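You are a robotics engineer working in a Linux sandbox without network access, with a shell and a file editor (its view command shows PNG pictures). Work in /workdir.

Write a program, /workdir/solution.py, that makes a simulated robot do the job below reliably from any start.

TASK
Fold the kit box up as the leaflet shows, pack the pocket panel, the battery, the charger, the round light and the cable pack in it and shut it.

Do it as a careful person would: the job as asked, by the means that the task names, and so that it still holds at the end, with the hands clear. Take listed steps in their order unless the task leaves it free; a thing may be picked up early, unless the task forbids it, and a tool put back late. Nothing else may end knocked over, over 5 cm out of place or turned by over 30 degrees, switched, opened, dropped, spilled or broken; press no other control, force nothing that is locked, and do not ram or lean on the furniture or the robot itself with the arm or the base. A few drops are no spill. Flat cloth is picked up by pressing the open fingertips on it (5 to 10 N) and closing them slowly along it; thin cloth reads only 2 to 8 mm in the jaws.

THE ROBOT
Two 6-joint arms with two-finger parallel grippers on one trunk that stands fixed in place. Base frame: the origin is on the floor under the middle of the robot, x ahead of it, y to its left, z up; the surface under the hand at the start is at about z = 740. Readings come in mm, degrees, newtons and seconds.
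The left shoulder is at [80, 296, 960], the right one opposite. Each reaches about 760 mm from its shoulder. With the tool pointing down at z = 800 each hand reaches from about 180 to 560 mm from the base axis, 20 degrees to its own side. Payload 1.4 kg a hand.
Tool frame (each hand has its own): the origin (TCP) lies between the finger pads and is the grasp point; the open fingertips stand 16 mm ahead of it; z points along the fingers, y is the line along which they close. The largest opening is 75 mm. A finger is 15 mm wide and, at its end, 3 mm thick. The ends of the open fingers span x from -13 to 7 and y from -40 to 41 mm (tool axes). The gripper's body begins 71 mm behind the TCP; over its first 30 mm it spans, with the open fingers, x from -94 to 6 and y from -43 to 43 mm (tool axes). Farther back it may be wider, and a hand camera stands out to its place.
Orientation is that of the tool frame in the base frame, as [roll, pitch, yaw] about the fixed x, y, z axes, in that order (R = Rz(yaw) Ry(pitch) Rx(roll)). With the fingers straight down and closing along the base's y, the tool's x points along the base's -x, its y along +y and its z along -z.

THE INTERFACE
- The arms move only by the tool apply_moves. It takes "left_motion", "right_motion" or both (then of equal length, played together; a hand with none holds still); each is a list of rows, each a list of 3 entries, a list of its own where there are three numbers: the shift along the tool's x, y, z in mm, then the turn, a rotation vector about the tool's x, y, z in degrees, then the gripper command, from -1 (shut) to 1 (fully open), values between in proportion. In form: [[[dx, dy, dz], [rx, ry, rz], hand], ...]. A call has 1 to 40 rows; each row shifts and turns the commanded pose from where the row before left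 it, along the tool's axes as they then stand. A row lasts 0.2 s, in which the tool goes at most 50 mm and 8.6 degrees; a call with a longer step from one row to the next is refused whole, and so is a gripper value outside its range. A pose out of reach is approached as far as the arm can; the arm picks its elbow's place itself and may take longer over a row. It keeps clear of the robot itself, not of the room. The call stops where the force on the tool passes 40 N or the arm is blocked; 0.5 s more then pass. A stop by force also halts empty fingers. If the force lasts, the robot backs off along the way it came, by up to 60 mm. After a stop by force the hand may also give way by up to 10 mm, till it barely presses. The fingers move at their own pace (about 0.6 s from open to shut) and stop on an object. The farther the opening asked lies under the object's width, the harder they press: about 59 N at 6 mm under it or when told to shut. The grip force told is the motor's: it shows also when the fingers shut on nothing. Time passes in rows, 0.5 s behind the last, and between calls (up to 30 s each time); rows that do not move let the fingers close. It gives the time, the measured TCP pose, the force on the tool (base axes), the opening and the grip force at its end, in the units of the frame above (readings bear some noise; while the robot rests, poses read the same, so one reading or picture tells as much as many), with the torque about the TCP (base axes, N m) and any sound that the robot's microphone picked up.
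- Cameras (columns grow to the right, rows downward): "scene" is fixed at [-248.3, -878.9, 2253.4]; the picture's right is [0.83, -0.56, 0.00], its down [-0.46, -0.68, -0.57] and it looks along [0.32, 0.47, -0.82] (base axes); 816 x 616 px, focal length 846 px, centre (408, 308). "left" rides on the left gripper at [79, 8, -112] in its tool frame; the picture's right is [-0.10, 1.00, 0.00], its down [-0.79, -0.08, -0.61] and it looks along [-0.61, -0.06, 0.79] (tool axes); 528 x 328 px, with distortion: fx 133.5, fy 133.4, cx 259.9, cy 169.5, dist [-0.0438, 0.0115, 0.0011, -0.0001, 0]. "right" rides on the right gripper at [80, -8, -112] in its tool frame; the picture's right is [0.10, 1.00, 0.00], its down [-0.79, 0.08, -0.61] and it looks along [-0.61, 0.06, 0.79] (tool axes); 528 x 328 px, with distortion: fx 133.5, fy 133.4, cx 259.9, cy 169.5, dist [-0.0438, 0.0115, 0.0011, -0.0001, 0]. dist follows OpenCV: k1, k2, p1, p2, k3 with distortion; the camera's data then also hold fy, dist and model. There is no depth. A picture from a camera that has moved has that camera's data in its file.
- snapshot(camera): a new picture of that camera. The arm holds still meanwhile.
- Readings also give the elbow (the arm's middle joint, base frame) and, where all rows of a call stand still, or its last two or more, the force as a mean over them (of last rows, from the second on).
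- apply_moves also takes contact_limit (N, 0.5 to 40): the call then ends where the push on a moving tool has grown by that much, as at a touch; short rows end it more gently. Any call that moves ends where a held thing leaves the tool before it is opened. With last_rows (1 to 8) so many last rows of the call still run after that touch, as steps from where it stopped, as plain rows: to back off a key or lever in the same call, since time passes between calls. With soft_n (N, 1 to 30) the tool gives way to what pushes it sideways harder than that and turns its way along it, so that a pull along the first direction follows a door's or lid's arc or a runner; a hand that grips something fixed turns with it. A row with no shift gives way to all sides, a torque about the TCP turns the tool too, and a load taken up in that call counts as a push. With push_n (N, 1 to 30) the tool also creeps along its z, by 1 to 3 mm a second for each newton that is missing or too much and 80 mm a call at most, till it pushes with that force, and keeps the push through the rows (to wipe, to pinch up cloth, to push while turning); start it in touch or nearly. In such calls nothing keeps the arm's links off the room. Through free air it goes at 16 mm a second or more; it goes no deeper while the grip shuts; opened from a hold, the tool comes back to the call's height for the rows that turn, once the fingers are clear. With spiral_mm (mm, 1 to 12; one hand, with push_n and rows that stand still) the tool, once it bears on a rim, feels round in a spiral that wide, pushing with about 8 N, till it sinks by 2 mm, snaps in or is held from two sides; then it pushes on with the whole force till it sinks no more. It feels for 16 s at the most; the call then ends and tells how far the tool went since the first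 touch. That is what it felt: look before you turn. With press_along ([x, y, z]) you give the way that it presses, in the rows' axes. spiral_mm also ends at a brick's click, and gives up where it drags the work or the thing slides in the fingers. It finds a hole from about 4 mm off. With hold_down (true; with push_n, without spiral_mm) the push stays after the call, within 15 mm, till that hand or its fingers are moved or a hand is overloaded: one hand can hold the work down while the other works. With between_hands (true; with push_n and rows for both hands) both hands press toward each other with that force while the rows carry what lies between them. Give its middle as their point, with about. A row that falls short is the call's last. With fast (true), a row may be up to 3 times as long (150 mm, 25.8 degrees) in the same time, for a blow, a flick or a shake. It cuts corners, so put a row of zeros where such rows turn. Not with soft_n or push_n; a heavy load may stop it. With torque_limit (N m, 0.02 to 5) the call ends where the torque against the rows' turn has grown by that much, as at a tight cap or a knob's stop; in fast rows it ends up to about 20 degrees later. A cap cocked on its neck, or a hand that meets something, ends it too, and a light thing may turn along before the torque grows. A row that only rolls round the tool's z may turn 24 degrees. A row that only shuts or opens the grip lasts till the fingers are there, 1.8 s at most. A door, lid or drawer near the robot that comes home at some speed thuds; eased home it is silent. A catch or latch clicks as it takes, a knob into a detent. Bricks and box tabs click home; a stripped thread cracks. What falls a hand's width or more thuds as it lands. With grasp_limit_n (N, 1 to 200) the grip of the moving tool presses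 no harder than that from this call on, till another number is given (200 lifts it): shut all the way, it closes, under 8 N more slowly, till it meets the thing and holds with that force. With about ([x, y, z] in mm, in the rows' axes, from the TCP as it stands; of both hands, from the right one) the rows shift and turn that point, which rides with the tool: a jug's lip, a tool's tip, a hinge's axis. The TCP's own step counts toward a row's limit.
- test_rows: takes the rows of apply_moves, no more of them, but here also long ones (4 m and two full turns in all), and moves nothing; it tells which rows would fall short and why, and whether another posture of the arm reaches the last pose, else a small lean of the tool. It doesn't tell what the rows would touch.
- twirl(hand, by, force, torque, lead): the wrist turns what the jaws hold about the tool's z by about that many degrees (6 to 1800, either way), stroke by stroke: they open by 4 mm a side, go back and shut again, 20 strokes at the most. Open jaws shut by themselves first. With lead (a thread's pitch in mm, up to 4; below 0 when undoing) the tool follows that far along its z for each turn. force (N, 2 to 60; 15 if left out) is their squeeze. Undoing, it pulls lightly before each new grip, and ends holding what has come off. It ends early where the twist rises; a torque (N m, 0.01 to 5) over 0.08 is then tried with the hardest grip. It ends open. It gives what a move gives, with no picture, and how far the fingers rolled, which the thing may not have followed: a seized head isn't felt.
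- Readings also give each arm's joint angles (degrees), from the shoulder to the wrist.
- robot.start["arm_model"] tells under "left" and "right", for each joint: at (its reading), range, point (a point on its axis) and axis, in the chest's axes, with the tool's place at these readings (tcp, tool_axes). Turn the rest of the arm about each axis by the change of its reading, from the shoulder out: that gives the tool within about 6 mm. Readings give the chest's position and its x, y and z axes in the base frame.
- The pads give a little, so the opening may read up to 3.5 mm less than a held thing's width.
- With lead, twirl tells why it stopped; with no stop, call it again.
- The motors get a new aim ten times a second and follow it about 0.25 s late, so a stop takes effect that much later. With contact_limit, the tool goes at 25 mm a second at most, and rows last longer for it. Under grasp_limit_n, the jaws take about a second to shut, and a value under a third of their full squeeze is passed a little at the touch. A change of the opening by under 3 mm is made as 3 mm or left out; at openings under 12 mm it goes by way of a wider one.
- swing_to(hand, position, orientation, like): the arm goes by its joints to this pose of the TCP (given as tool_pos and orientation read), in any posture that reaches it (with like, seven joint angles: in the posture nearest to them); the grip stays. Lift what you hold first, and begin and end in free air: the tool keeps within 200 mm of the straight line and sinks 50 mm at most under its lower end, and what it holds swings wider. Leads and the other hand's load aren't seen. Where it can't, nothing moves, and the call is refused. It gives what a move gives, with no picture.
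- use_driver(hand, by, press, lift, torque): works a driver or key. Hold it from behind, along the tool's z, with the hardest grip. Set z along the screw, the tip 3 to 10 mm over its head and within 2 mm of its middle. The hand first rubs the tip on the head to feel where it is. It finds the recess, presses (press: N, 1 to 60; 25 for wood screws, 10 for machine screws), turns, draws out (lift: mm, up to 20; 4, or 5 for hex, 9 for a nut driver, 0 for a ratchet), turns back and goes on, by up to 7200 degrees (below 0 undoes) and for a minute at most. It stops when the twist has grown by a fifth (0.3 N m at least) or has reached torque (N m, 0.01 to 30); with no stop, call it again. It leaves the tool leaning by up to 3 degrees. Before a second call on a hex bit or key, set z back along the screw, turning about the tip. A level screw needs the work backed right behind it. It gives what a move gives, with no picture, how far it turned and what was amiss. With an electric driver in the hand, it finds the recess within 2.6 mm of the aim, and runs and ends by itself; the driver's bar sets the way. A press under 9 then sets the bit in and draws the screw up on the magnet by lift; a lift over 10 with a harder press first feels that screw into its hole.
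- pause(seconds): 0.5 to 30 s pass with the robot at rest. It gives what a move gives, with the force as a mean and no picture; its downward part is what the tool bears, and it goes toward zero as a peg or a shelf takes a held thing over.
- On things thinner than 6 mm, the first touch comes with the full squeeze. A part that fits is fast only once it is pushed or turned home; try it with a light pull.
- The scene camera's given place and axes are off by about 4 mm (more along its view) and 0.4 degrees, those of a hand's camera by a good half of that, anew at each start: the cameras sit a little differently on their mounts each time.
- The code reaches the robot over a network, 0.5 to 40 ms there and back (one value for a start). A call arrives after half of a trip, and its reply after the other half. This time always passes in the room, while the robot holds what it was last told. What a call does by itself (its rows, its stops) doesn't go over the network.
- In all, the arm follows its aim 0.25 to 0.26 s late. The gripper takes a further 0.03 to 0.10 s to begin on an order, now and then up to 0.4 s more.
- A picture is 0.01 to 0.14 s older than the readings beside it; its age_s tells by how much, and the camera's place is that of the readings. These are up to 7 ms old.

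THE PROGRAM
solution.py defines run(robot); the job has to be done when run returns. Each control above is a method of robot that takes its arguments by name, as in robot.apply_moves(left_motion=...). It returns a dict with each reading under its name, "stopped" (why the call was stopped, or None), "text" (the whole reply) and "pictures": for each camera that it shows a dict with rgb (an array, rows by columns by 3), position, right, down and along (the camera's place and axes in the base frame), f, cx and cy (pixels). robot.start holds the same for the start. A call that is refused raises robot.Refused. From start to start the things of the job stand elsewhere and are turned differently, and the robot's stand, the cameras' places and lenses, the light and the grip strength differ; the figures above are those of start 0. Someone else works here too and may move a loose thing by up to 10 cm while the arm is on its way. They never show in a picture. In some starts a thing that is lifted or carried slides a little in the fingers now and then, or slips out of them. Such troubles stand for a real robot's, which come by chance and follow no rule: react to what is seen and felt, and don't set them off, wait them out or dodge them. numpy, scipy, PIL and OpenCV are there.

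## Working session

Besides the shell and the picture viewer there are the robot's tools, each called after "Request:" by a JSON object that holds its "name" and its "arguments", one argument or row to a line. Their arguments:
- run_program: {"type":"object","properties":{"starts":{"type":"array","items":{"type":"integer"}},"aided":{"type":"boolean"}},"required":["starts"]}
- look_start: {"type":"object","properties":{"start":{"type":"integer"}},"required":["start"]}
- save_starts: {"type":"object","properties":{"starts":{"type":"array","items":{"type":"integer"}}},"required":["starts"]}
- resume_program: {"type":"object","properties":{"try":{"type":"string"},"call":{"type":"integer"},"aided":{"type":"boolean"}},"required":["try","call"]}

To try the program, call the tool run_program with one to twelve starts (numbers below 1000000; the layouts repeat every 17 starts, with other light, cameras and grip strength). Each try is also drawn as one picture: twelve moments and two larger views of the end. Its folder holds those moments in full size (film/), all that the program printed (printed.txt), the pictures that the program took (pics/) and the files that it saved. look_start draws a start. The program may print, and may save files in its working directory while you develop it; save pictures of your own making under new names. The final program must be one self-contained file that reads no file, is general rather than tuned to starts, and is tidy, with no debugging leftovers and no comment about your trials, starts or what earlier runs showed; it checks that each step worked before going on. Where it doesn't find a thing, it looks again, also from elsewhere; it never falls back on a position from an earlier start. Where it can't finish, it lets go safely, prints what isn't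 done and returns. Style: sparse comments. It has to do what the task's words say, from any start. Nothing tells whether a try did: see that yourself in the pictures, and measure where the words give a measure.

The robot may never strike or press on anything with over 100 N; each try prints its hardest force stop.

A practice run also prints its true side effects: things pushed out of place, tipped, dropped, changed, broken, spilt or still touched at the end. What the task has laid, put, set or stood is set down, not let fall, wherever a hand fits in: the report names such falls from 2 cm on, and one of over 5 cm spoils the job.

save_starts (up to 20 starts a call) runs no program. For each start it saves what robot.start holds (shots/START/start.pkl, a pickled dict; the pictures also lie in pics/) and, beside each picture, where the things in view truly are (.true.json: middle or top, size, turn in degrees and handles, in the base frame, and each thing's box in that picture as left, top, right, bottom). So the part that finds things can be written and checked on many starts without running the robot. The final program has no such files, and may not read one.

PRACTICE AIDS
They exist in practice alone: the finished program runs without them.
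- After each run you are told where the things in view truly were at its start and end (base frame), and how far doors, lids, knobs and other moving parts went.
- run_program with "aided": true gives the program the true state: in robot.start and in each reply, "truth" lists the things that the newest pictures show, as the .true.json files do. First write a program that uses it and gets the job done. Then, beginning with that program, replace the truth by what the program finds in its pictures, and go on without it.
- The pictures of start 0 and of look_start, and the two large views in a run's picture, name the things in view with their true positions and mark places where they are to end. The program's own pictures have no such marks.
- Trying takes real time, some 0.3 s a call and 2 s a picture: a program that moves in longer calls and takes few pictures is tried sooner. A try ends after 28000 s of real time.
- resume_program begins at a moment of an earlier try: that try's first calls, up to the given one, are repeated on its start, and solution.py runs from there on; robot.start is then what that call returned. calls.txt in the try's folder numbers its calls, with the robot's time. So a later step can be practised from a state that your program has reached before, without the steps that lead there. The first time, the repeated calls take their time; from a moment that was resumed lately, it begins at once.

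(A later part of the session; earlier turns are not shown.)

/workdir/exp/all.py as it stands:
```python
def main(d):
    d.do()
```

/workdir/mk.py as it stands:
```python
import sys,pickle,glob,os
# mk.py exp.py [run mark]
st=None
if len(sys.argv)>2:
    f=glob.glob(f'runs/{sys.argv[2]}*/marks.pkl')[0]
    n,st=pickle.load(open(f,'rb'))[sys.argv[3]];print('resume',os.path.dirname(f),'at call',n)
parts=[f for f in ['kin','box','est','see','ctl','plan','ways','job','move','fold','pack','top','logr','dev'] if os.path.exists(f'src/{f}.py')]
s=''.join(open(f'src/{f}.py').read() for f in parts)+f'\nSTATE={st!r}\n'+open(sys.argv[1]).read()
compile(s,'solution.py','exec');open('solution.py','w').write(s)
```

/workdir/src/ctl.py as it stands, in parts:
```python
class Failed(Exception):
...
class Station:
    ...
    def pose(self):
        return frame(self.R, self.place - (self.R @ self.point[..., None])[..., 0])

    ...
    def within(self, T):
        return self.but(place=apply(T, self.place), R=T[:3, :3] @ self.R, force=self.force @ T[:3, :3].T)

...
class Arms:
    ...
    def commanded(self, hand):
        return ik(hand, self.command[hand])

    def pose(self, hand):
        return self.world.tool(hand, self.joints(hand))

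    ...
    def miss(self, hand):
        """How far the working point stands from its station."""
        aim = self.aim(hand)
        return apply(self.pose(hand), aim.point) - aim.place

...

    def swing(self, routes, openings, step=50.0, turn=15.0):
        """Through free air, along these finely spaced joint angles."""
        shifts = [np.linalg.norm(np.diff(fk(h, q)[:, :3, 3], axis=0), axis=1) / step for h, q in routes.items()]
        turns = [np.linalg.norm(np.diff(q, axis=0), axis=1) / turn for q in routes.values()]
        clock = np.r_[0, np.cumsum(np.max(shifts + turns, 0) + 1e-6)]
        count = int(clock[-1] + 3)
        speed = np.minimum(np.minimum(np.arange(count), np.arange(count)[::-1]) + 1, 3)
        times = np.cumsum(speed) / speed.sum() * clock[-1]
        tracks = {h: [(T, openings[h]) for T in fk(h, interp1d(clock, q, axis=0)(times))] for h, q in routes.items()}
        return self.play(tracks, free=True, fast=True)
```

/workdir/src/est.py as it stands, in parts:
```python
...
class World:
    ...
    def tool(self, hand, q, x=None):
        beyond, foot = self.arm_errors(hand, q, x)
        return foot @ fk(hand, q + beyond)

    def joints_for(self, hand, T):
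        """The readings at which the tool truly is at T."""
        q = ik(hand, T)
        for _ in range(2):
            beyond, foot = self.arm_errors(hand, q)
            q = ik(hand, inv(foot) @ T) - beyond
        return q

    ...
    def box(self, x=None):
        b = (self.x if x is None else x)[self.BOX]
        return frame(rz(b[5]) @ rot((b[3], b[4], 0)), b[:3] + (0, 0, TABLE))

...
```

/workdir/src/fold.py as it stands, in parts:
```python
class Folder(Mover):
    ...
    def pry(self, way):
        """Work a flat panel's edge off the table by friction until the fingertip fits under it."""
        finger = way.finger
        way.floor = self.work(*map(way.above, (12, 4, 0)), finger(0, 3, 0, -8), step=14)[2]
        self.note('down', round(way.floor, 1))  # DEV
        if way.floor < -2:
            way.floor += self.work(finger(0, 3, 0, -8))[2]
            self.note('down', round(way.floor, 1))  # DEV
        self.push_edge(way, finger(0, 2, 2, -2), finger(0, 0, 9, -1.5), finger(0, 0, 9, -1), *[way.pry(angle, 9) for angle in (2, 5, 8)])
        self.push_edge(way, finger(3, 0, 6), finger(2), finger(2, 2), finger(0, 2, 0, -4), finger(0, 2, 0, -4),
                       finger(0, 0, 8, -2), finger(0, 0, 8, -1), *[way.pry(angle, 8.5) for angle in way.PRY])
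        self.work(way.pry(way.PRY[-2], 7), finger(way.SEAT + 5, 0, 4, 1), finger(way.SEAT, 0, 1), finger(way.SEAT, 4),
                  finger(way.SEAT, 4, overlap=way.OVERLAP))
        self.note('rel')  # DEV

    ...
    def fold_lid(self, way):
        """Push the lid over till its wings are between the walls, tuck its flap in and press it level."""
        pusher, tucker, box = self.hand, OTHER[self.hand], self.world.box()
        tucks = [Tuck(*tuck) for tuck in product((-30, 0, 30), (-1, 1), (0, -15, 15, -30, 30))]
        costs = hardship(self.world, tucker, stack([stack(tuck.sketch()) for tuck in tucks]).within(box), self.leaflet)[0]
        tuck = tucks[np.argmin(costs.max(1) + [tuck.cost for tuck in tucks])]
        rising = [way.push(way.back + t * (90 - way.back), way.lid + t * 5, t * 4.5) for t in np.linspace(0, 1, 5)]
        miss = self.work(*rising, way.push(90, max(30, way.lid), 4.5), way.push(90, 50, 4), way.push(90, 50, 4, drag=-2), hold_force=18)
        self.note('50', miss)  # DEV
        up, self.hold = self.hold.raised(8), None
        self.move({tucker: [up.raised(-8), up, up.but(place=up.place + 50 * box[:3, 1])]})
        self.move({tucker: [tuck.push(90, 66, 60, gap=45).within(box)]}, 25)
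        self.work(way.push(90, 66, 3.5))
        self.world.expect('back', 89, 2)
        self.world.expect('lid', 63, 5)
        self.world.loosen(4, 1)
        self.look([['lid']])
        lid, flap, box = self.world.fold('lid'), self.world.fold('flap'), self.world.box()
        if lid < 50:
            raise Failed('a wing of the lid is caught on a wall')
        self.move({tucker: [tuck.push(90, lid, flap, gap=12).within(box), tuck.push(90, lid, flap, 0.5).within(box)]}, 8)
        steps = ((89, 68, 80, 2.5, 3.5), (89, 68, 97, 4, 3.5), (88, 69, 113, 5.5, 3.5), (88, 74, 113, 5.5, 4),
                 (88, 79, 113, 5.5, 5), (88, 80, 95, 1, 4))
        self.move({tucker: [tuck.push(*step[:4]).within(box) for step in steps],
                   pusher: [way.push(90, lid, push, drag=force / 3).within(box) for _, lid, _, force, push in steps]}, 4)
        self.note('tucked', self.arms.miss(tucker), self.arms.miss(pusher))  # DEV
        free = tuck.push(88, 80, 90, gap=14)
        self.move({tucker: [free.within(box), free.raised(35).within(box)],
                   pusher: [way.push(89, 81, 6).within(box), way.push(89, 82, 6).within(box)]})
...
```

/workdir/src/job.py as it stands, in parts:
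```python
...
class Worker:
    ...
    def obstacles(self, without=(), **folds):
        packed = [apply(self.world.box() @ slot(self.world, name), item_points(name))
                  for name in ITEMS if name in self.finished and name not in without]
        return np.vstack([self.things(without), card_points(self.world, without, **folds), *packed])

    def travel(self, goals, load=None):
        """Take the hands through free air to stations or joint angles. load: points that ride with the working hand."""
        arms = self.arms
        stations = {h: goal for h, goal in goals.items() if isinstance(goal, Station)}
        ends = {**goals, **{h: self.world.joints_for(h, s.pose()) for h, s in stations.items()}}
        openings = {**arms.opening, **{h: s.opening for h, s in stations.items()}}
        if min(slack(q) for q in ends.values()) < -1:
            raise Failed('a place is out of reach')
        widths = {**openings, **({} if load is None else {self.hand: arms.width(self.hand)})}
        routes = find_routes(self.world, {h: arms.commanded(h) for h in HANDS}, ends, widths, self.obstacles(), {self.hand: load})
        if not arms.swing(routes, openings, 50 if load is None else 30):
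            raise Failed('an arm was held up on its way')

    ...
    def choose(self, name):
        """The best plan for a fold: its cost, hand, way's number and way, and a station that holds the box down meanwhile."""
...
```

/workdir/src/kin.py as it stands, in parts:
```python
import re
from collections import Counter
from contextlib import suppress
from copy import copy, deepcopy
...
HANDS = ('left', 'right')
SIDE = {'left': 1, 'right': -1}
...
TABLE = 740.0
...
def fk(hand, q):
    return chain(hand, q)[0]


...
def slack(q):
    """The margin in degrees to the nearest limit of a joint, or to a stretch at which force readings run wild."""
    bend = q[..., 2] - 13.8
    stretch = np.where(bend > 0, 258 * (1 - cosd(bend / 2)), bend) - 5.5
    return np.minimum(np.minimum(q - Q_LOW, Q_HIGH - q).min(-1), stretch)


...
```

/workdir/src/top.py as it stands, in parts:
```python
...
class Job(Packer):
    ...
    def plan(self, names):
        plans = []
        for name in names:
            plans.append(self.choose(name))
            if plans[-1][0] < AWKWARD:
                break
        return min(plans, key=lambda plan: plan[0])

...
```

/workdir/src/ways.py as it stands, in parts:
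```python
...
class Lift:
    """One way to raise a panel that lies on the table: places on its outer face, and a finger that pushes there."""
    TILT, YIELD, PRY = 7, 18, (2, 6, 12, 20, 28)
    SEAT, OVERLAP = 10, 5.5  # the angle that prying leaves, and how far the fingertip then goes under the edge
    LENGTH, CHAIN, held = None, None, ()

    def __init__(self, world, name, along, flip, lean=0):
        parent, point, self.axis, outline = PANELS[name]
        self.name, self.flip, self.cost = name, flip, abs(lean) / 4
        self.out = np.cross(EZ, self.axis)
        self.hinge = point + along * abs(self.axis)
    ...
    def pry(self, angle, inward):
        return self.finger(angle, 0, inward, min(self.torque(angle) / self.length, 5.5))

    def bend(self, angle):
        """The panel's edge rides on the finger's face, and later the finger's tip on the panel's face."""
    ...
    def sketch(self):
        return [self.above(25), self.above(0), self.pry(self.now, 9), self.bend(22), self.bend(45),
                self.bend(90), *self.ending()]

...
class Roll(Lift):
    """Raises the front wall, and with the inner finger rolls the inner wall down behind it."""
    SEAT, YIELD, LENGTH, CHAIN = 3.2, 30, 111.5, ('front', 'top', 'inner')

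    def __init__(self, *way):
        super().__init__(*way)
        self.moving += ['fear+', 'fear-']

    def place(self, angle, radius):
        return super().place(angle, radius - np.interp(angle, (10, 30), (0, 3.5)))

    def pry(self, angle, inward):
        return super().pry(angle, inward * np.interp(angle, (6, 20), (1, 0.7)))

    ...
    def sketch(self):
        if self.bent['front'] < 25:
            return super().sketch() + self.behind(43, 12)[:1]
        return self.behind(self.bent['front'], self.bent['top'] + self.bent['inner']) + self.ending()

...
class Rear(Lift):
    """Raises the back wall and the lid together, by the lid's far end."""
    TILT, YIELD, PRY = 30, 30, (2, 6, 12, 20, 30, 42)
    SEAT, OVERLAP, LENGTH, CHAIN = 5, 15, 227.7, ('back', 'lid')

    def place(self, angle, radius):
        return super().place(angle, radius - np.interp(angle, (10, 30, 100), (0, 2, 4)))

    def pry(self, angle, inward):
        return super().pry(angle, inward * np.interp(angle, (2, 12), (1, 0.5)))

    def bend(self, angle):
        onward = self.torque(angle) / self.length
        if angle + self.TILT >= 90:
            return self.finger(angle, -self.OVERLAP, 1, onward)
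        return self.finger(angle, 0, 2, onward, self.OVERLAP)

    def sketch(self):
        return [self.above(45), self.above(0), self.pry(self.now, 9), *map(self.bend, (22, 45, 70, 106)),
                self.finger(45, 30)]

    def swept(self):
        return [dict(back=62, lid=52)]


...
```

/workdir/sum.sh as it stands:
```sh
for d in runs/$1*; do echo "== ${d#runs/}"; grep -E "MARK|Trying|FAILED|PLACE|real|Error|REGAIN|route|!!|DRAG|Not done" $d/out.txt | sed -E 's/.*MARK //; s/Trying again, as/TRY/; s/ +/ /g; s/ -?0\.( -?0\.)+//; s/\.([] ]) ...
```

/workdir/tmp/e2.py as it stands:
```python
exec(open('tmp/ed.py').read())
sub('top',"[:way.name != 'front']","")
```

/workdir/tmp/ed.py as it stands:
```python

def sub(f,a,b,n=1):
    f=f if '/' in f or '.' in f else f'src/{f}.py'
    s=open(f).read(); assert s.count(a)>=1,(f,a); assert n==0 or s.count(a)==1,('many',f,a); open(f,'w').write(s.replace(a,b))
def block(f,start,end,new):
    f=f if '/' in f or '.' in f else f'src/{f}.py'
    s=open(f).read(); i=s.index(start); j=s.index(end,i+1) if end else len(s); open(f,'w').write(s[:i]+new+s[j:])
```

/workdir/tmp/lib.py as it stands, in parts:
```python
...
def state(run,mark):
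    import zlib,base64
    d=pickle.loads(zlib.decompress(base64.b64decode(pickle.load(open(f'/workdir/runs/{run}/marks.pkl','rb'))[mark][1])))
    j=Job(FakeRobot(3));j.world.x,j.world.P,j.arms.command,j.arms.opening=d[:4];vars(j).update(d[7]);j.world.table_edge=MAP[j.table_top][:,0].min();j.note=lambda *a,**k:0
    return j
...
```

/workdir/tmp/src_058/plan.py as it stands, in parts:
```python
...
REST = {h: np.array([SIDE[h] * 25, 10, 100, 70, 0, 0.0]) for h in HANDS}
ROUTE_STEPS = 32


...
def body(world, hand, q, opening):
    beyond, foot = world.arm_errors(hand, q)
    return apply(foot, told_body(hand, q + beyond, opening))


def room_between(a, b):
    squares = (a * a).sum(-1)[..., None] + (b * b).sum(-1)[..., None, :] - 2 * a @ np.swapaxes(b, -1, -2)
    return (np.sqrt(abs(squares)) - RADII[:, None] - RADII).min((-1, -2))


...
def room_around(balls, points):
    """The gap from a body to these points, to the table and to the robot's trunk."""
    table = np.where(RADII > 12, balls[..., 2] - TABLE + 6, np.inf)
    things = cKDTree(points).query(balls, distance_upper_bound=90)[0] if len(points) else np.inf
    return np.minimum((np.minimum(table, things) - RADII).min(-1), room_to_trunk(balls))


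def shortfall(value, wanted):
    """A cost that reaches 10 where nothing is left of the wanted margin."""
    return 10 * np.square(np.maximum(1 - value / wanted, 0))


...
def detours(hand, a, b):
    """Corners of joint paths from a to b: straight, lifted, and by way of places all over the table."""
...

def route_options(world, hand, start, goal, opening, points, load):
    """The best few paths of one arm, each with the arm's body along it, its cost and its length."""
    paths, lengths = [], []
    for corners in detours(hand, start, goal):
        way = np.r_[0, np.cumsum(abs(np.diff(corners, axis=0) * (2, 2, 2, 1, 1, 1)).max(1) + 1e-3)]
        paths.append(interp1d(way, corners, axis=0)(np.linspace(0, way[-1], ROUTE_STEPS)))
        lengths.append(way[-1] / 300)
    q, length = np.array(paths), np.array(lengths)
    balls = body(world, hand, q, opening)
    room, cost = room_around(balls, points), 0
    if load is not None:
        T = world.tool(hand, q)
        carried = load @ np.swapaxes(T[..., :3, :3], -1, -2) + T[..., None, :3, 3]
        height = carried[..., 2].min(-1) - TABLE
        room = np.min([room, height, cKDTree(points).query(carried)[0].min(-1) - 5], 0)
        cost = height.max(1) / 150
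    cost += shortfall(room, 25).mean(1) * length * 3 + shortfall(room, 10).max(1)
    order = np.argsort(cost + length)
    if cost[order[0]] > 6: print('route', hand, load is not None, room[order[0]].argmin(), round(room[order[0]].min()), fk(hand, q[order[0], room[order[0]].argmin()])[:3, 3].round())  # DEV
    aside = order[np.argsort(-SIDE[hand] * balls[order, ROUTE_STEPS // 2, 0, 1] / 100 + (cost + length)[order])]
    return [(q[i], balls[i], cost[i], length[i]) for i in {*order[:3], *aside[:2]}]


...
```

```bash
cd /workdir && cat > tmp/e3.py <<'E'
exec(open('tmp/ed.py').read())
sub('kin',"from collections import Counter\n","from collections import Counter, namedtuple\n")
sub('plan',"ROUTE_STEPS = 32\n","ROUTE_STEPS = 51\nRoute = namedtuple('Route', 'q balls room cost length')\n")
block('plan',"def route_options(",None,'''def rate_routes(world, hand, opening, points, load, corner_lists):
    paths, lengths = [], []
    for corners in corner_lists:
        way = np.r_[0, np.cumsum(abs(np.diff(corners, axis=0) * (2, 2, 2, 1, 1, 1)).max(1) + 1e-3)]
        paths.append(interp1d(way, corners, axis=0)(np.linspace(0, way[-1], ROUTE_STEPS)))
        lengths.append(way[-1] / 300)
    q, length = np.array(paths), np.array(lengths)
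    balls = body(world, hand, q, opening)
    room, cost = room_around(balls, points), shortfall(slack(q), 4).mean(1)
    if load is not None:
        T = world.tool(hand, q)
        carried = load @ np.swapaxes(T[..., :3, :3], -1, -2) + T[..., None, :3, 3]
        height = carried[..., 2].min(-1) - TABLE
        room = np.min([room, height, cKDTree(points).query(carried, distance_upper_bound=60)[0].min(-1) - 5], 0)
        cost += height.max(1) / 150
    cost += shortfall(room, 25).mean(1) * length * 3 + shortfall(room, 10).max(1)
    return list(map(Route, q, balls, room, cost, length))


def route_options(world, hand, start, goal, opening, points, load):
    """The best few paths of one arm; where all are tight, they are bent at random for more room."""
    rate, chance = partial(rate_routes, world, hand, opening, points, load), np.random.default_rng(0)
    routes = rate(detours(hand, start, goal))
    for spread in np.geomspace(14, 2, 16):
        routes.sort(key=lambda route: route.cost + route.length)
        if routes[0].cost < 2:
            break
        corners = np.repeat([route.q[::10] for route in routes[:5]], 12, 0)
        bends = chance.normal(size=(60, 1, 6)) * (chance.random((60, 4, 1)) < 0.6) + chance.normal(size=(60, 4, 6)) / 3
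        corners[:, 1:-1] += bends * spread * (0.7, 0.7, 1, 1.5, 1.5, 2.5)
        routes += rate(corners)
    return (sorted(routes, key=lambda route: route.cost + route.length)[:3]
            + sorted(routes, key=lambda route: route.cost + route.length - SIDE[hand] * route.balls[25, 0, 1] / 100)[:2])


def find_routes(world, starts, goals, openings, points, loads):
    """Joint paths for both arms that keep clear of the points and of each other, and the room along them."""
    options = [route_options(world, h, starts[h], goals.get(h, starts[h]), openings[h], points, loads.get(h)) for h in HANDS]
    steps = np.arange(ROUTE_STEPS)
    early, late = np.r_[steps, 0 * steps + steps[-1]], np.r_[0 * steps, steps]
    plans = []
    for a, b, (i, j) in product(*options, ((steps, steps), (early, late), (late, early))):
        length = max(a.length, b.length) + min(a.length, b.length) * (0.3 if i is j else 1)
        room = room_between(a.balls[i], b.balls[j])
        plans.append((a.cost + b.cost + length + shortfall(room.min(), 35), (room, a.room[i], b.room[j]), a.q[i], b.q[j]))
    _, rooms, *routes = min(plans, key=lambda plan: plan[0])
    if _ > 6: print('route', round(_, 1), np.min(rooms, 1).round(), np.argmin(rooms, 1))  # DEV
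    return {h: q for h, q in zip(HANDS, routes) if h in goals or np.ptp(q, axis=0).max() > 1}, np.min(rooms, 0)
''')
sub('ctl','''    def swing(self, routes, openings, step=50.0, turn=15.0):
        """Through free air, along these finely spaced joint angles."""
        shifts = [np.linalg.norm(np.diff(fk(h, q)[:, :3, 3], axis=0), axis=1) / step for h, q in routes.items()]
        turns = [np.linalg.norm(np.diff(q, axis=0), axis=1) / turn for q in routes.values()]
        clock = np.r_[0, np.cumsum(np.max(shifts + turns, 0) + 1e-6)]
''','''    def swing(self, routes, openings, pace):
        """Through free air, along these finely spaced joint angles; pace: the millimetres of a row at each of them."""
        shifts = [np.linalg.norm(np.diff(fk(h, q)[:, :3, 3], axis=0), axis=1) for h, q in routes.items()]
        turns = [np.linalg.norm(np.diff(q, axis=0), axis=1) * 3.3 for q in routes.values()]
        clock = np.r_[0, np.cumsum(np.max(shifts + turns, 0) / pace[1:] + 1e-6)]
''')
sub('job',"""        routes = find_routes(self.world, {h: arms.commanded(h) for h in HANDS}, ends, widths, self.obstacles(), {self.hand: load})
        if not arms.swing(routes, openings, 50 if load is None else 30):""","""        starts = {h: arms.commanded(h) for h in HANDS}
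        routes, room = find_routes(self.world, starts, ends, widths, self.obstacles(), {self.hand: load})
        if not arms.swing(routes, openings, np.interp(room, (5, 40), (18, 50 if load is None else 30))):""")
sub('fold',"""        self.note('50', miss)  # DEV
""","""        self.note('50', miss)  # DEV
        if miss[2] > 4.5:
            raise Failed('a wing of the lid is caught on a wall')
""")
sub('fold',"""        if lid < 50:
            raise Failed('a wing of the lid is caught on a wall')
""","")
sub('fold',"way.pry(angle, 8.5) for angle in way.PRY","way.pry(angle, way.BITE) for angle in way.PRY")
sub('ways',"    TILT, YIELD, PRY = 7, 18, (2, 6, 12, 20, 28)","    TILT, YIELD, BITE, PRY = 7, 18, 11, (2, 6, 12, 20, 28)")
sub('ways',"SEAT, YIELD, LENGTH, CHAIN = 3.2, 30, 111.5,","SEAT, YIELD, BITE, LENGTH, CHAIN = 3.2, 30, 8.5, 111.5,")
sub('ways',"TILT, YIELD, PRY = 30, 30, (2","TILT, YIELD, BITE, PRY = 30, 30, 8.5, (2")
sub('ways',"self.pry(self.now, 9), self.bend(22)","self.pry(self.now, self.BITE), self.bend(22)")
E
python3 tmp/e3.py && cat > tmp/s8.py <<'E'
exec(open('tmp/lib.py').read())
j=state('059_start57','cable pack')
c,hand,i,way,hold=j.choose('lid');box=j.world.box()
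ends={hand:j.world.joints_for(hand,way.sketch()[0].within(box).pose())}
t=time.time()
r=route_options(j.world,hand,j.arms.commanded(hand),ends[hand],0,j.obstacles(),None)[0]
print(time.time()-t,r.cost,r.length,r.room.round(),r.q[::10].round(),fk(hand,r.q[::10])[:,:3,3].round(),sep='\n')
E
python3 tmp/s8.py
```

```text
1.0828208923339844
0.2900597638527852
0.8736059646683875
[ 56.  61.  52.  49.  44.  35.  29.  26.  26.  29.  33.  25.  20.  16.  14.  17.  28.  33.  45. 116. 115. 114. 114. 113. 113. 112. 111. 111. 110. 109. 109. 109. 110. 110. 111. 112. 112. 113. 113.
 114.  73.  60.  51.  45.  39.  32.  28.  27.  27.  23.  19.]
[[-50.  55.  57.  68.  -2. -32.]
 [-24.  39.  68.  55.   2. -14.]
 [  2.  28.  87.  72.   3. -14.]
 [ 27.  10.  93.  74.  11. -11.]
 [ 12.  25. 111.  26. -41.  11.]
 [ -2.  47. 129. -26. -72.  31.]]
[[363. -35. 835.]
 [496. 125. 911.]
 [378. 333. 912.]
 [295. 467. 986.]
 [439. 266. 867.]
 [368. 126. 794.]]
```

```bash
cd /workdir && python3 mk.py exp/all.py
```

```text
(no output)
```

Request:
{"name": "run_program", "arguments": {
  "starts": [74,65,67,68,69,71],
  "aided": true
}}

```text
start 74: the program ran to its end; ended at 844 s after 326 calls; force stops 1, the hardest at 40 N; side effects: none; picture: runs/060_start74/film.png
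truly, at the start (base frame, mm): kit box middle [327.0, -120.0, 741.0], turned -2.0 degrees; pocket panel middle [537.0, -484.0, 748.0], turned -35.0 degrees; kit box inside top [327.0, -119.0, 743.0], turned -2.0 degrees; battery middle [361.0, -492.0, 749.0], turned -75.0 degrees; charger middle [435.0, 366.0, 749.0], turned 145.0 degrees; round light middle [265.0, 299.0, 749.0], turned -45.0 degrees; cable pack middle [332.0, 369.0, 749.0], turned -83.0 degrees; kit box lid middle [333.0, 111.0, 741.0], turned to 0.0 degrees (shut 90.0, open 0.0); kit box lid flap middle [336.0, 219.0, 741.0], turned to 0.0 degrees (shut 90.0, open 0.0); kit box left lid wing middle [216.0, 118.0, 741.0], turned to 0.0 degrees (shut 90.0, open 0.0); kit box back wall middle [330.0, -2.0, 741.0], turned to -0.0 degrees (shut 90.0, open 0.0); kit box right lid wing middle [451.0, 111.0, 741.0], turned to 0.0 degrees (shut 90.0, open 0.0); kit box front wall middle [324.0, -238.0, 741.0], turned to -0.0 degrees (shut 90.0, open 0.0); kit box left side middle [199.0, -117.0, 741.0], turned to 0.0 degrees (shut 90.0, open 0.0); kit box left back ear middle [202.0, 1.0, 741.0], turned to 0.0 degrees (shut 90.0, open 0.0); kit box wall top middle [323.0, -268.0, 741.0], turned to -0.0 degrees (shut 90.0, open 0.0)
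truly, at the end (base frame, mm): kit box middle [348.0, -99.0, 741.0], turned 8.0 degrees; kit box inside top [347.0, -97.0, 743.0], turned 8.0 degrees; kit box wall top middle [360.0, -187.0, 795.0], turned to 85.6 degrees (shut 90.0, open 0.0); kit box front wall middle [361.0, -190.0, 768.0], turned to 89.5 degrees (shut 90.0, open 0.0); kit box lid flap middle [359.0, -178.0, 772.0], turned to 87.3 degrees (shut 90.0, open 0.0); kit box left side middle [247.0, -113.0, 768.0], turned to 89.8 degrees (shut 90.0, open 0.0); kit box left lid wing middle [252.0, -109.0, 773.0], turned to 93.5 degrees (shut 90.0, open 0.0); kit box lid middle [347.0, -92.0, 794.0], turned to 92.5 degrees (shut 90.0, open 0.0); kit box right side middle [448.0, -85.0, 768.0], turned to 89.3 degrees (shut 90.0, open 0.0); kit box back wall middle [335.0, -7.0, 768.0], turned to 87.8 degrees (shut 90.0, open 0.0)
truly, parts that move: kit box lid turns from 90 (shut) to 0 (open) degrees: 0 at the start, -0.8 to 92.5 on the way, 92.5 at the end; kit box lid flap turns from 90 (shut) to 0 (open) degrees: 0 at the start, 0 to 125.5 on the way, 87.3 at the end; kit box left lid wing turns from 90 (shut) to 0 (open) degrees: 0 at the start, 0 to 159.1 on the way, 93.5 at the end; kit box back wall turns from 90 (shut) to 0 (open) degrees: -0 at the start, -1.1 to 90.6 on the way, 87.8 at the end; kit box right lid wing turns from 90 (shut) to 0 (open) degrees: 0 at the start, 0 to 160.8 on the way, 94.9 at the end; kit box front wall turns from 90 (shut) to 0 (open) degrees: -0 at the start, -0 to 90.6 on the way, 89.5 at the end; kit box left side turns from 90 (shut) to 0 (open) degrees: 0 at the start, 0 to 146.8 on the way, 89.8 at the end; kit box left back ear turns from 90 (shut) to 0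 (open) degrees: 0 at the start, -12.9 to 159.4 on the way, 91.1 at the end

start 65: the program ran to its end; ended at 874 s after 355 calls; force stops 0; side effects: none; picture: runs/060_start65/film.png
truly, at the start (base frame, mm): kit box middle [443.0, 36.0, 741.0], turned 146.0 degrees; pocket panel middle [530.0, -412.0, 748.0], turned 94.0 degrees; kit box inside top [442.0, 34.0, 743.0], turned 146.0 degrees; battery middle [319.0, -409.0, 749.0], turned -70.0 degrees; charger middle [325.0, 328.0, 749.0], turned -120.0 degrees; round light middle [556.0, 411.0, 749.0], turned -175.0 degrees; cable pack middle [603.0, 285.0, 749.0], turned 142.0 degrees; kit box right front ear middle [404.0, 205.0, 741.0], turned to -0.0 degrees (shut 90.0, open 0.0); kit box right side middle [337.0, 108.0, 741.0], turned to 0.0 degrees (shut 90.0, open 0.0); kit box front wall middle [510.0, 133.0, 741.0], turned to -0.0 degrees (shut 90.0, open 0.0); kit box wall top middle [527.0, 158.0, 741.0], turned to -0.0 degrees (shut 90.0, open 0.0); kit box inner wall middle [544.0, 182.0, 741.0], turned to -0.0 degrees (shut 90.0, open 0.0); kit box lid flap middle [251.0, -244.0, 741.0], turned to 0.0 degrees (shut 90.0, open 0.0); kit box right back ear middle [271.0, 11.0, 741.0], turned to 0.0 degrees (shut 90.0, open 0.0); kit box left lid wing middle [408.0, -224.0, 741.0], turned to 0.0 degrees (shut 90.0, open 0.0); kit box back wall middle [376.0, -62.0, 741.0], turned to -0.0 degrees (shut 90.0, open 0.0)
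truly, at the end (base frame, mm): kit box inside top [405.0, 40.0, 743.0], turned -173.0 degrees; kit box wall top middle [395.0, 129.0, 795.0], turned to 84.0 degrees (shut 90.0, open 0.0); kit box front wall middle [394.0, 132.0, 768.0], turned to 89.5 degrees (shut 90.0, open 0.0); kit box inner wall middle [395.0, 125.0, 769.0], turned to 95.2 degrees (shut 90.0, open 0.0); kit box right back ear middle [344.0, -55.0, 768.0], turned to 89.5 degrees (shut 90.0, open 0.0); kit box lid middle [406.0, 34.0, 793.0], turned to 93.3 degrees (shut 90.0, open 0.0); kit box back wall middle [416.0, -51.0, 768.0], turned to 87.7 degrees (shut 90.0, open 0.0); kit box right side middle [304.0, 29.0, 768.0], turned to 89.9 degrees (shut 90.0, open 0.0); kit box right lid wing middle [310.0, 26.0, 772.0], turned to 92.2 degrees (shut 90.0, open 0.0); kit box left side middle [506.0, 53.0, 768.0], turned to 89.4 degrees (shut 90.0, open 0.0)
truly, parts that move: kit box right front ear turns from 90 (shut) to 0 (open) degrees: -0 at the start, -28.4 to 149.6 on the way, 89.6 at the end; kit box right side turns from 90 (shut) to 0 (open) degrees: 0 at the start, 0 to 147.1 on the way, 89.9 at the end; kit box front wall turns from 90 (shut) to 0 (open) degrees: -0 at the start, -0 to 90.5 on the way, 89.5 at the end; kit box wall top turns from 90 (shut) to 0 (open) degrees: -0 at the start, -0.2 to 98 on the way, 84 at the end; kit box inner wall turns from 90 (shut) to 0 (open) degrees: -0 at the start, -0 to 110.1 on the way, 95.2 at the end; kit box lid flap turns from 90 (shut) to 0 (open) degrees: 0 at the start, 0 to 113.5 on the way, 86.5 at the end; kit box right back ear turns from 90 (shut) to 0 (open) degrees: 0 at the start, -28.4 to 159.7 on the way, 89.5 at the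 end; kit box left lid wing turns from 90 (shut) to 0 (open) degrees: 0 at the start, 0 to 161.5 on the way, 94.3 at the end

start 67: the program ran to its end; ended at 835 s after 314 calls; force stops 0; side effects: none; picture: runs/060_start67/film.png
truly, at the start (base frame, mm): kit box middle [407.0, -53.0, 741.0], turned -178.0 degrees; pocket panel middle [635.0, -478.0, 748.0], turned 166.0 degrees; kit box inside top [407.0, -55.0, 743.0], turned -178.0 degrees; battery middle [439.0, -460.0, 749.0], turned 153.0 degrees; charger middle [588.0, 388.0, 749.0], turned 43.0 degrees; round light middle [572.0, 290.0, 749.0], turned -117.0 degrees; cable pack middle [468.0, 235.0, 749.0], turned 63.0 degrees; kit box right back ear middle [283.0, -175.0, 741.0], turned to 0.0 degrees (shut 90.0, open 0.0); kit box right side middle [279.0, -57.0, 741.0], turned to 0.0 degrees (shut 90.0, open 0.0); kit box back wall middle [411.0, -172.0, 741.0], turned to -0.0 degrees (shut 90.0, open 0.0); kit box right lid wing middle [297.0, -292.0, 741.0], turned to 0.0 degrees (shut 90.0, open 0.0); kit box lid middle [414.0, -285.0, 741.0], turned to 0.0 degrees (shut 90.0, open 0.0); kit box right front ear middle [276.0, 60.0, 741.0], turned to -0.0 degrees (shut 90.0, open 0.0); kit box front wall middle [404.0, 65.0, 741.0], turned to -0.0 degrees (shut 90.0, open 0.0); kit box left back ear middle [539.0, -167.0, 741.0], turned to 0.0 degrees (shut 90.0, open 0.0); kit box left side middle [535.0, -50.0, 741.0], turned to 0.0 degrees (shut 90.0, open 0.0)
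truly, at the end (base frame, mm): kit box middle [388.0, 66.0, 741.0], turned -172.0 degrees; kit box inside top [388.0, 64.0, 743.0], turned -172.0 degrees; kit box wall top middle [376.0, 153.0, 795.0], turned to 85.0 degrees (shut 90.0, open 0.0); kit box front wall middle [376.0, 157.0, 768.0], turned to 89.5 degrees (shut 90.0, open 0.0); kit box inner wall middle [377.0, 150.0, 769.0], turned to 94.2 degrees (shut 90.0, open 0.0); kit box lid flap middle [377.0, 145.0, 770.0], turned to 86.7 degrees (shut 90.0, open 0.0); kit box lid middle [389.0, 59.0, 793.0], turned to 93.1 degrees (shut 90.0, open 0.0); kit box right side middle [287.0, 52.0, 768.0], turned to 89.5 degrees (shut 90.0, open 0.0); kit box right lid wing middle [293.0, 49.0, 773.0], turned to 92.9 degrees (shut 90.0, open 0.0); kit box right back ear middle [328.0, -32.0, 768.0], turned to 89.5 degrees (shut 90.0, open 0.0); kit box left side middle [489.0, 79.0, 768.0], turned to 89.4 degrees (shut 90.0, open 0.0); kit box back wall middle [400.0, -26.0, 768.0], turned to 87.7 degrees (shut 90.0, open 0.0)
truly, parts that move: kit box right back ear turns from 90 (shut) to 0 (open) degrees: 0 at the start, -25.3 to 159.9 on the way, 89.5 at the end; kit box right side turns from 90 (shut) to 0 (open) degrees: 0 at the start, 0 to 145.4 on the way, 89.5 at the end; kit box back wall turns from 90 (shut) to 0 (open) degrees: -0 at the start, -0.6 to 90.6 on the way, 87.7 at the end; kit box right lid wing turns from 90 (shut) to 0 (open) degrees: 0 at the start, 0 to 158.8 on the way, 92.9 at the end; kit box lid turns from 90 (shut) to 0 (open) degrees: 0 at the start, -0.1 to 93.1 on the way, 93.1 at the end; kit box right front ear turns from 90 (shut) to 0 (open) degrees: -0 at the start,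 -11 to 149.2 on the way, 89.6 at the end; kit box front wall turns from 90 (shut) to 0 (open) degrees: -0 at the start, -0.6 to 90.5 on the way, 89.5 at the end; kit box left back ear turns from 90 (shut) to 0 (open) degrees: 0 at the start, -30 to 159.2 on the way, 94.3 at the end

start 68: the program ran to its end; ended at 758 s after 312 calls; force stops 0; side effects: none; picture: runs/060_start68/film.png
truly, at the start (base frame, mm): kit box middle [368.0, 102.0, 741.0], turned 153.0 degrees; pocket panel middle [482.0, -249.0, 748.0], turned -173.0 degrees; kit box inside top [367.0, 101.0, 743.0], turned 153.0 degrees; battery middle [308.0, -423.0, 749.0], turned 58.0 degrees; charger middle [416.0, 481.0, 749.0], turned -90.0 degrees; round light middle [271.0, 492.0, 749.0], turned -163.0 degrees; cable pack middle [471.0, 375.0, 749.0], turned 19.0 degrees; kit box right front ear middle [308.0, 265.0, 741.0], turned to -0.0 degrees (shut 90.0, open 0.0); kit box lid flap middle [212.0, -200.0, 741.0], turned to 0.0 degrees (shut 90.0, open 0.0); kit box inner wall middle [449.0, 260.0, 741.0], turned to -0.0 degrees (shut 90.0, open 0.0); kit box wall top middle [436.0, 234.0, 741.0], turned to -0.0 degrees (shut 90.0, open 0.0); kit box front wall middle [422.0, 207.0, 741.0], turned to -0.0 degrees (shut 90.0, open 0.0); kit box left lid wing middle [365.0, -160.0, 741.0], turned to 0.0 degrees (shut 90.0, open 0.0); kit box right side middle [254.0, 161.0, 741.0], turned to 0.0 degrees (shut 90.0, open 0.0); kit box lid middle [262.0, -103.0, 741.0], turned to -0.0 degrees (shut 90.0, open 0.0); kit box left front ear middle [536.0, 148.0, 741.0], turned to -0.0 degrees (shut 90.0, open 0.0)
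truly, at the end (base frame, mm): kit box inside top [324.0, 162.0, 743.0], turned -172.0 degrees; kit box wall top middle [312.0, 251.0, 795.0], turned to 85.0 degrees (shut 90.0, open 0.0); kit box front wall middle [312.0, 255.0, 768.0], turned to 89.5 degrees (shut 90.0, open 0.0); kit box inner wall middle [313.0, 247.0, 769.0], turned to 94.2 degrees (shut 90.0, open 0.0); kit box lid flap middle [313.0, 243.0, 772.0], turned to 87.3 degrees (shut 90.0, open 0.0); kit box lid middle [325.0, 156.0, 794.0], turned to 92.4 degrees (shut 90.0, open 0.0); kit box left side middle [424.0, 177.0, 768.0], turned to 89.7 degrees (shut 90.0, open 0.0); kit box right lid wing middle [229.0, 147.0, 774.0], turned to 93.6 degrees (shut 90.0, open 0.0); kit box right side middle [223.0, 150.0, 768.0], turned to 89.3 degrees (shut 90.0, open 0.0); kit box back wall middle [336.0, 72.0, 768.0], turned to 87.6 degrees (shut 90.0, open 0.0)
truly, parts that move: kit box right front ear turns from 90 (shut) to 0 (open) degrees: -0 at the start, -29.9 to 149.4 on the way, 89.6 at the end; kit box lid flap turns from 90 (shut) to 0 (open) degrees: 0 at the start, 0 to 115.3 on the way, 87.3 at the end; kit box inner wall turns from 90 (shut) to 0 (open) degrees: -0 at the start, -0 to 109.9 on the way, 94.2 at the end; kit box wall top turns from 90 (shut) to 0 (open) degrees: -0 at the start, -0.3 to 98 on the way, 85 at the end; kit box front wall turns from 90 (shut) to 0 (open) degrees: -0 at the start, -0.5 to 90.5 on the way, 89.5 at the end; kit box left lid wing turns from 90 (shut) to 0 (open) degrees: 0 at the start, 0 to 162.5 on the way, 94.7 at the end; kit box right side turns from 90 (shut) to 0 (open) degrees: 0 at the start, 0 to 147.4 on the way, 89.3 at the end;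 kit box lid turns from 90 (shut) to 0 (open) degrees: -0 at the start, -0.8 to 92.4 on the way, 92.4 at the end

start 69: the program ran to its end; ended at 1142 s after 578 calls; force stops 0; side effects: none; picture: runs/060_start69/film.png
truly, at the start (base frame, mm): kit box middle [459.0, 45.0, 741.0], turned 162.0 degrees; pocket panel middle [685.0, -296.0, 748.0], turned -27.0 degrees; kit box inside top [459.0, 43.0, 743.0], turned 162.0 degrees; battery middle [479.0, -503.0, 749.0], turned 75.0 degrees; charger middle [672.0, 298.0, 749.0], turned 32.0 degrees; round light middle [516.0, 393.0, 749.0], turned 165.0 degrees; cable pack middle [565.0, 468.0, 749.0], turned 86.0 degrees; kit box lid flap middle [352.0, -277.0, 741.0], turned to 0.0 degrees (shut 90.0, open 0.0); kit box lid middle [387.0, -174.0, 741.0], turned to -0.0 degrees (shut 90.0, open 0.0); kit box right lid wing middle [274.0, -141.0, 741.0], turned to 0.0 degrees (shut 90.0, open 0.0); kit box left lid wing middle [497.0, -215.0, 741.0], turned to 0.0 degrees (shut 90.0, open 0.0); kit box right front ear middle [375.0, 197.0, 741.0], turned to -0.0 degrees (shut 90.0, open 0.0)
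truly, at the end (base frame, mm): kit box middle [418.0, 67.0, 741.0], turned -172.0 degrees; pocket panel middle [685.0, -296.0, 748.0], turned -27.0 degrees; kit box inside top [418.0, 65.0, 743.0], turned -172.0 degrees; battery middle [479.0, -503.0, 749.0], turned 75.0 degrees; charger middle [672.0, 298.0, 749.0], turned 32.0 degrees; round light middle [516.0, 393.0, 749.0], turned 165.0 degrees; cable pack middle [565.0, 468.0, 749.0], turned 86.0 degrees; kit box right lid wing middle [347.0, -123.0, 855.0], turned to 94.0 degrees (shut 90.0, open 0.0); kit box lid flap middle [450.0, -174.0, 922.0], turned to 65.4 degrees (shut 90.0, open 0.0); kit box lid middle [443.0, -123.0, 838.0], turned to 7.1 degrees (shut 90.0, open 0.0); kit box wall top middle [407.0, 155.0, 795.0], turned to 83.7 degrees (shut 90.0, open 0.0); kit box front wall middle [406.0, 158.0, 768.0], turned to 89.5 degrees (shut 90.0, open 0.0); kit box inner wall middle [407.0, 151.0, 769.0], turned to 95.5 degrees (shut 90.0, open 0.0); kit box right side middle [317.0, 53.0, 768.0], turned to 89.6 degrees (shut 90.0, open 0.0); kit box right back ear middle [358.0, -28.0, 768.0], turned to 94.6 degrees (shut 90.0, open 0.0); kit box left lid wing middle [536.0, -98.0, 855.0], turned to 95.2 degrees (shut 90.0, open 0.0)
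truly, parts that move: kit box lid flap turns from 90 (shut) to 0 (open) degrees: 0 at the start, 0 to 113.8 on the way, 65.4 at the end; kit box lid turns from 90 (shut) to 0 (open) degrees: -0 at the start, -0.7 to 20.1 on the way, 7.1 at the end; kit box right lid wing turns from 90 (shut) to 0 (open) degrees: 0 at the start, 0 to 160.3 on the way, 94 at the end; kit box left lid wing turns from 90 (shut) to 0 (open) degrees: 0 at the start, 0 to 161.7 on the way, 95.2 at the end; kit box right front ear turns from 90 (shut) to 0 (open) degrees: -0 at the start, -29.2 to 149.6 on the way, 89.6 at the end; kit box right side turns from 90 (shut) to 0 (open) degrees: 0 at the start, 0 to 147.1 on the way, 89.6 at the end; kit box right back ear turns from 90 (shut) to 0 (open) degrees: 0 at the start, -29.2 to 159.5 on the way, 94.6 at the end; kit box back wall turns from 90 (shut) to 0 (open) degrees: -0 at the start, -0.1 to 90.6 on the way, 39.7 at the end

start 71: the program ran to its end; ended at 794 s after 326 calls; force stops 0; side effects: none; picture: runs/060_start71/film.png
truly, at the start (base frame, mm): kit box middle [418.0, 99.0, 741.0], turned 176.0 degrees; pocket panel middle [614.0, -240.0, 748.0], turned 37.0 degrees; kit box inside top [418.0, 97.0, 743.0], turned 176.0 degrees; battery middle [360.0, -354.0, 749.0], turned -117.0 degrees; charger middle [642.0, 182.0, 749.0], turned -112.0 degrees; round light middle [500.0, 467.0, 749.0], turned 55.0 degrees; cable pack middle [312.0, 369.0, 749.0], turned -174.0 degrees; kit box wall top middle [428.0, 247.0, 741.0], turned to -0.0 degrees (shut 90.0, open 0.0); kit box inner wall middle [430.0, 276.0, 741.0], turned to -0.0 degrees (shut 90.0, open 0.0); kit box front wall middle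 [426.0, 217.0, 741.0], turned to -0.0 degrees (shut 90.0, open 0.0); kit box right front ear middle [298.0, 225.0, 741.0], turned to -0.0 degrees (shut 90.0, open 0.0); kit box right side middle [290.0, 107.0, 741.0], turned to 0.0 degrees (shut 90.0, open 0.0); kit box left front ear middle [554.0, 207.0, 741.0], turned to -0.0 degrees (shut 90.0, open 0.0); kit box lid flap middle [395.0, -240.0, 741.0], turned to 0.0 degrees (shut 90.0, open 0.0); kit box left side middle [546.0, 90.0, 741.0], turned to 0.0 degrees (shut 90.0, open 0.0); kit box back wall middle [410.0, -19.0, 741.0], turned to -0.0 degrees (shut 90.0, open 0.0)
truly, at the end (base frame, mm): kit box middle [370.0, 73.0, 741.0], turned -173.0 degrees; kit box inside top [370.0, 71.0, 743.0], turned -173.0 degrees; kit box wall top middle [360.0, 160.0, 795.0], turned to 83.9 degrees (shut 90.0, open 0.0); kit box front wall middle [359.0, 164.0, 768.0], turned to 89.5 degrees (shut 90.0, open 0.0); kit box inner wall middle [360.0, 157.0, 769.0], turned to 95.3 degrees (shut 90.0, open 0.0); kit box lid flap middle [361.0, 153.0, 772.0], turned to 88.6 degrees (shut 90.0, open 0.0); kit box lid middle [371.0, 67.0, 794.0], turned to 91.4 degrees (shut 90.0, open 0.0); kit box right lid wing middle [275.0, 59.0, 773.0], turned to 94.1 degrees (shut 90.0, open 0.0); kit box right side middle [269.0, 61.0, 768.0], turned to 90.1 degrees (shut 90.0, open 0.0); kit box left side middle [471.0, 84.0, 768.0], turned to 89.3 degrees (shut 90.0, open 0.0); kit box right back ear middle [308.0, -21.0, 768.0], turned to 94.8 degrees (shut 90.0, open 0.0); kit box back wall middle [380.0, -19.0, 768.0], turned to 88.8 degrees (shut 90.0, open 0.0)
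truly, parts that move: kit box wall top turns from 90 (shut) to 0 (open) degrees: -0 at the start, -0 to 98 on the way, 83.9 at the end; kit box inner wall turns from 90 (shut) to 0 (open) degrees: -0 at the start, -0 to 110.2 on the way, 95.3 at the end; kit box front wall turns from 90 (shut) to 0 (open) degrees: -0 at the start, -0 to 90.6 on the way, 89.5 at the end; kit box right front ear turns from 90 (shut) to 0 (open) degrees: -0 at the start, -26.7 to 149.3 on the way, 89.6 at the end; kit box right side turns from 90 (shut) to 0 (open) degrees: 0 at the start, 0 to 146 on the way, 90.1 at the end; kit box left front ear turns from 90 (shut) to 0 (open) degrees: -0 at the start, -31.3 to 149.7 on the way, 89.6 at the end; kit box lid flap turns from 90 (shut) to 0 (open) degrees: 0 at the start, 0 to 117.9 on the way, 88.6 at the end; kit box left side turns from 90 (shut) to 0 (open) degrees: 0 at the start, 0 to 147.8 on the way, 89.3 at the end
```

```bash
cd /workdir && sed -i 's/| sed -E .s\/.\*MARK \/\/;/| sed -E '"'"'s\/.*MARK \/\/; s\/stopped in row [0-9]+ \/\/; s\/; the commanded pose.*\/\/; s\/the held thing left the tool\/LOST\/;/' sum.sh && sh sum.sh 060
```

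```text
== 060_start65
cal 20;side+ 40;side- 60;fear- 71;bear- 82;PLACE 0 [376 10 8];fear+ 102;bear+ 113;!! 128 (left hand): LOST;front 135;TRY the finger slipped over the edge.;PLACE 2 [404 30 0];wing+ 178;PLACE 5 [404 50 8];wing- 206;flap 224;back 239;pocket panel 252;TRY a finger came down on the battery.;battery 281;battery 294;charger 307;round light 320;cable pack 333;lid 355;real 1401 cpu 336;

== 060_start67
cal 20;side+ 40;PLACE 3 [390 -30 16];side- 69;fear+ 80;fear- 91;bear+ 102;bear- 113;front 134;PLACE 3 [376 50 8];wing+ 162;PLACE 5 [390 70 8];wing- 190;flap 208;back 223;DRAG right 3.8 [-103.9 60 0 ];route 8.4 [233 37 1] [ 0 14 0];pocket panel 227;pocket panel 240;battery 253;charger 266;round light 279;cable pack 292;lid 314;real 1301 cpu 327;

== 060_start68
cal 20;side+ 40;side- 60;fear+ 71;fear- 82;PLACE 3 [376 130 -16];bear- 102;PLACE 0 [320 10 -8];bear+ 122;front 143;wing+ 162;PLACE 4 [320 170 8];wing- 190;flap 208;back 223;pocket panel 236;battery 249;charger 262;charger 264;round light 277;cable pack 290;lid 312;real 1221 cpu 235;

== 060_start69
cal 20;side- 40;PLACE 3 [376 -50 0];side+ 69;fear+ 80;fear- 91;bear+ 102;bear- 113;front 134;wing+ 153;PLACE 5 [418 70 8];wing- 181;flap 199;back 214;pocke 0.37 TRY the pocket panel is not to be seen.;pocke 0.38 TRY the pocket panel is not to be seen.;pocke 0.38 TRY the pocket panel is not to be seen.;pocke 0.38 TRY the pocket panel is not to be seen.;pocke 0.37 TRY the pocket panel is not to be seen.;pocke 0.37 TRY the pocket panel is not to be seen.;pocke 0.38 TRY the pocket panel is not to be seen.;pocke 0.38 TRY the pocket panel is not to be seen.;pocke 0.37 TRY the pocket panel is not to be seen.;pocke 0.37 TRY the pocket panel is not to be seen.;pocke 0.36 TRY the pocket panel is not to be seen.;pocke 0.37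 TRY the pocket panel is not to be seen.;pocke 0.36 TRY the pocket panel is not to be seen.;pocke 0.38 TRY the pocket panel is not to be seen.;FAILED a step keeps failing ['do'];r

== 060_start71
cal 20;side+ 40;side- 60;fear+ 71;fear- 82;bear- 93;PLACE 0 [334 70 0];bear+ 113;front 134;wing+ 153;PLACE 3 [376 70 8];TRY the finger slipped over the edge.;wing- 194;flap 212;back 227;DRAG right 3.8 [-103.9 -60 0 ];pocket panel 231;route 8.2 [511 106 1] [50 50 0];pocket panel 244;battery 257;charger 259;DRAG left 4.2 [-120];charger 263;charger 265;charger 278;round light 291;cable pack 304;lid 326;real 1259 cpu 246;

== 060_start74
cal 20;side- 40;PLACE 4 [ 404 -170 -156];side+ 69;fear+ 80;fear- 91;bear+ 102;PLACE 2 [ 418 -210 -164];bear- 122;front 143;PLACE 4 [ 446 -210 -156];wing+ 171;wing- 190;flap 208;PLACE 8 [ 348 -90 -172];back 232;pocket panel 245;battery 258;charger 271;round light 284;cable pack 297;!! 298 (left hand): the force on the tool passed its limit at 40 N (the readings are from after the stop);TRY an arm was held up on its way.;lid 326;real 1331 cpu 305;
```

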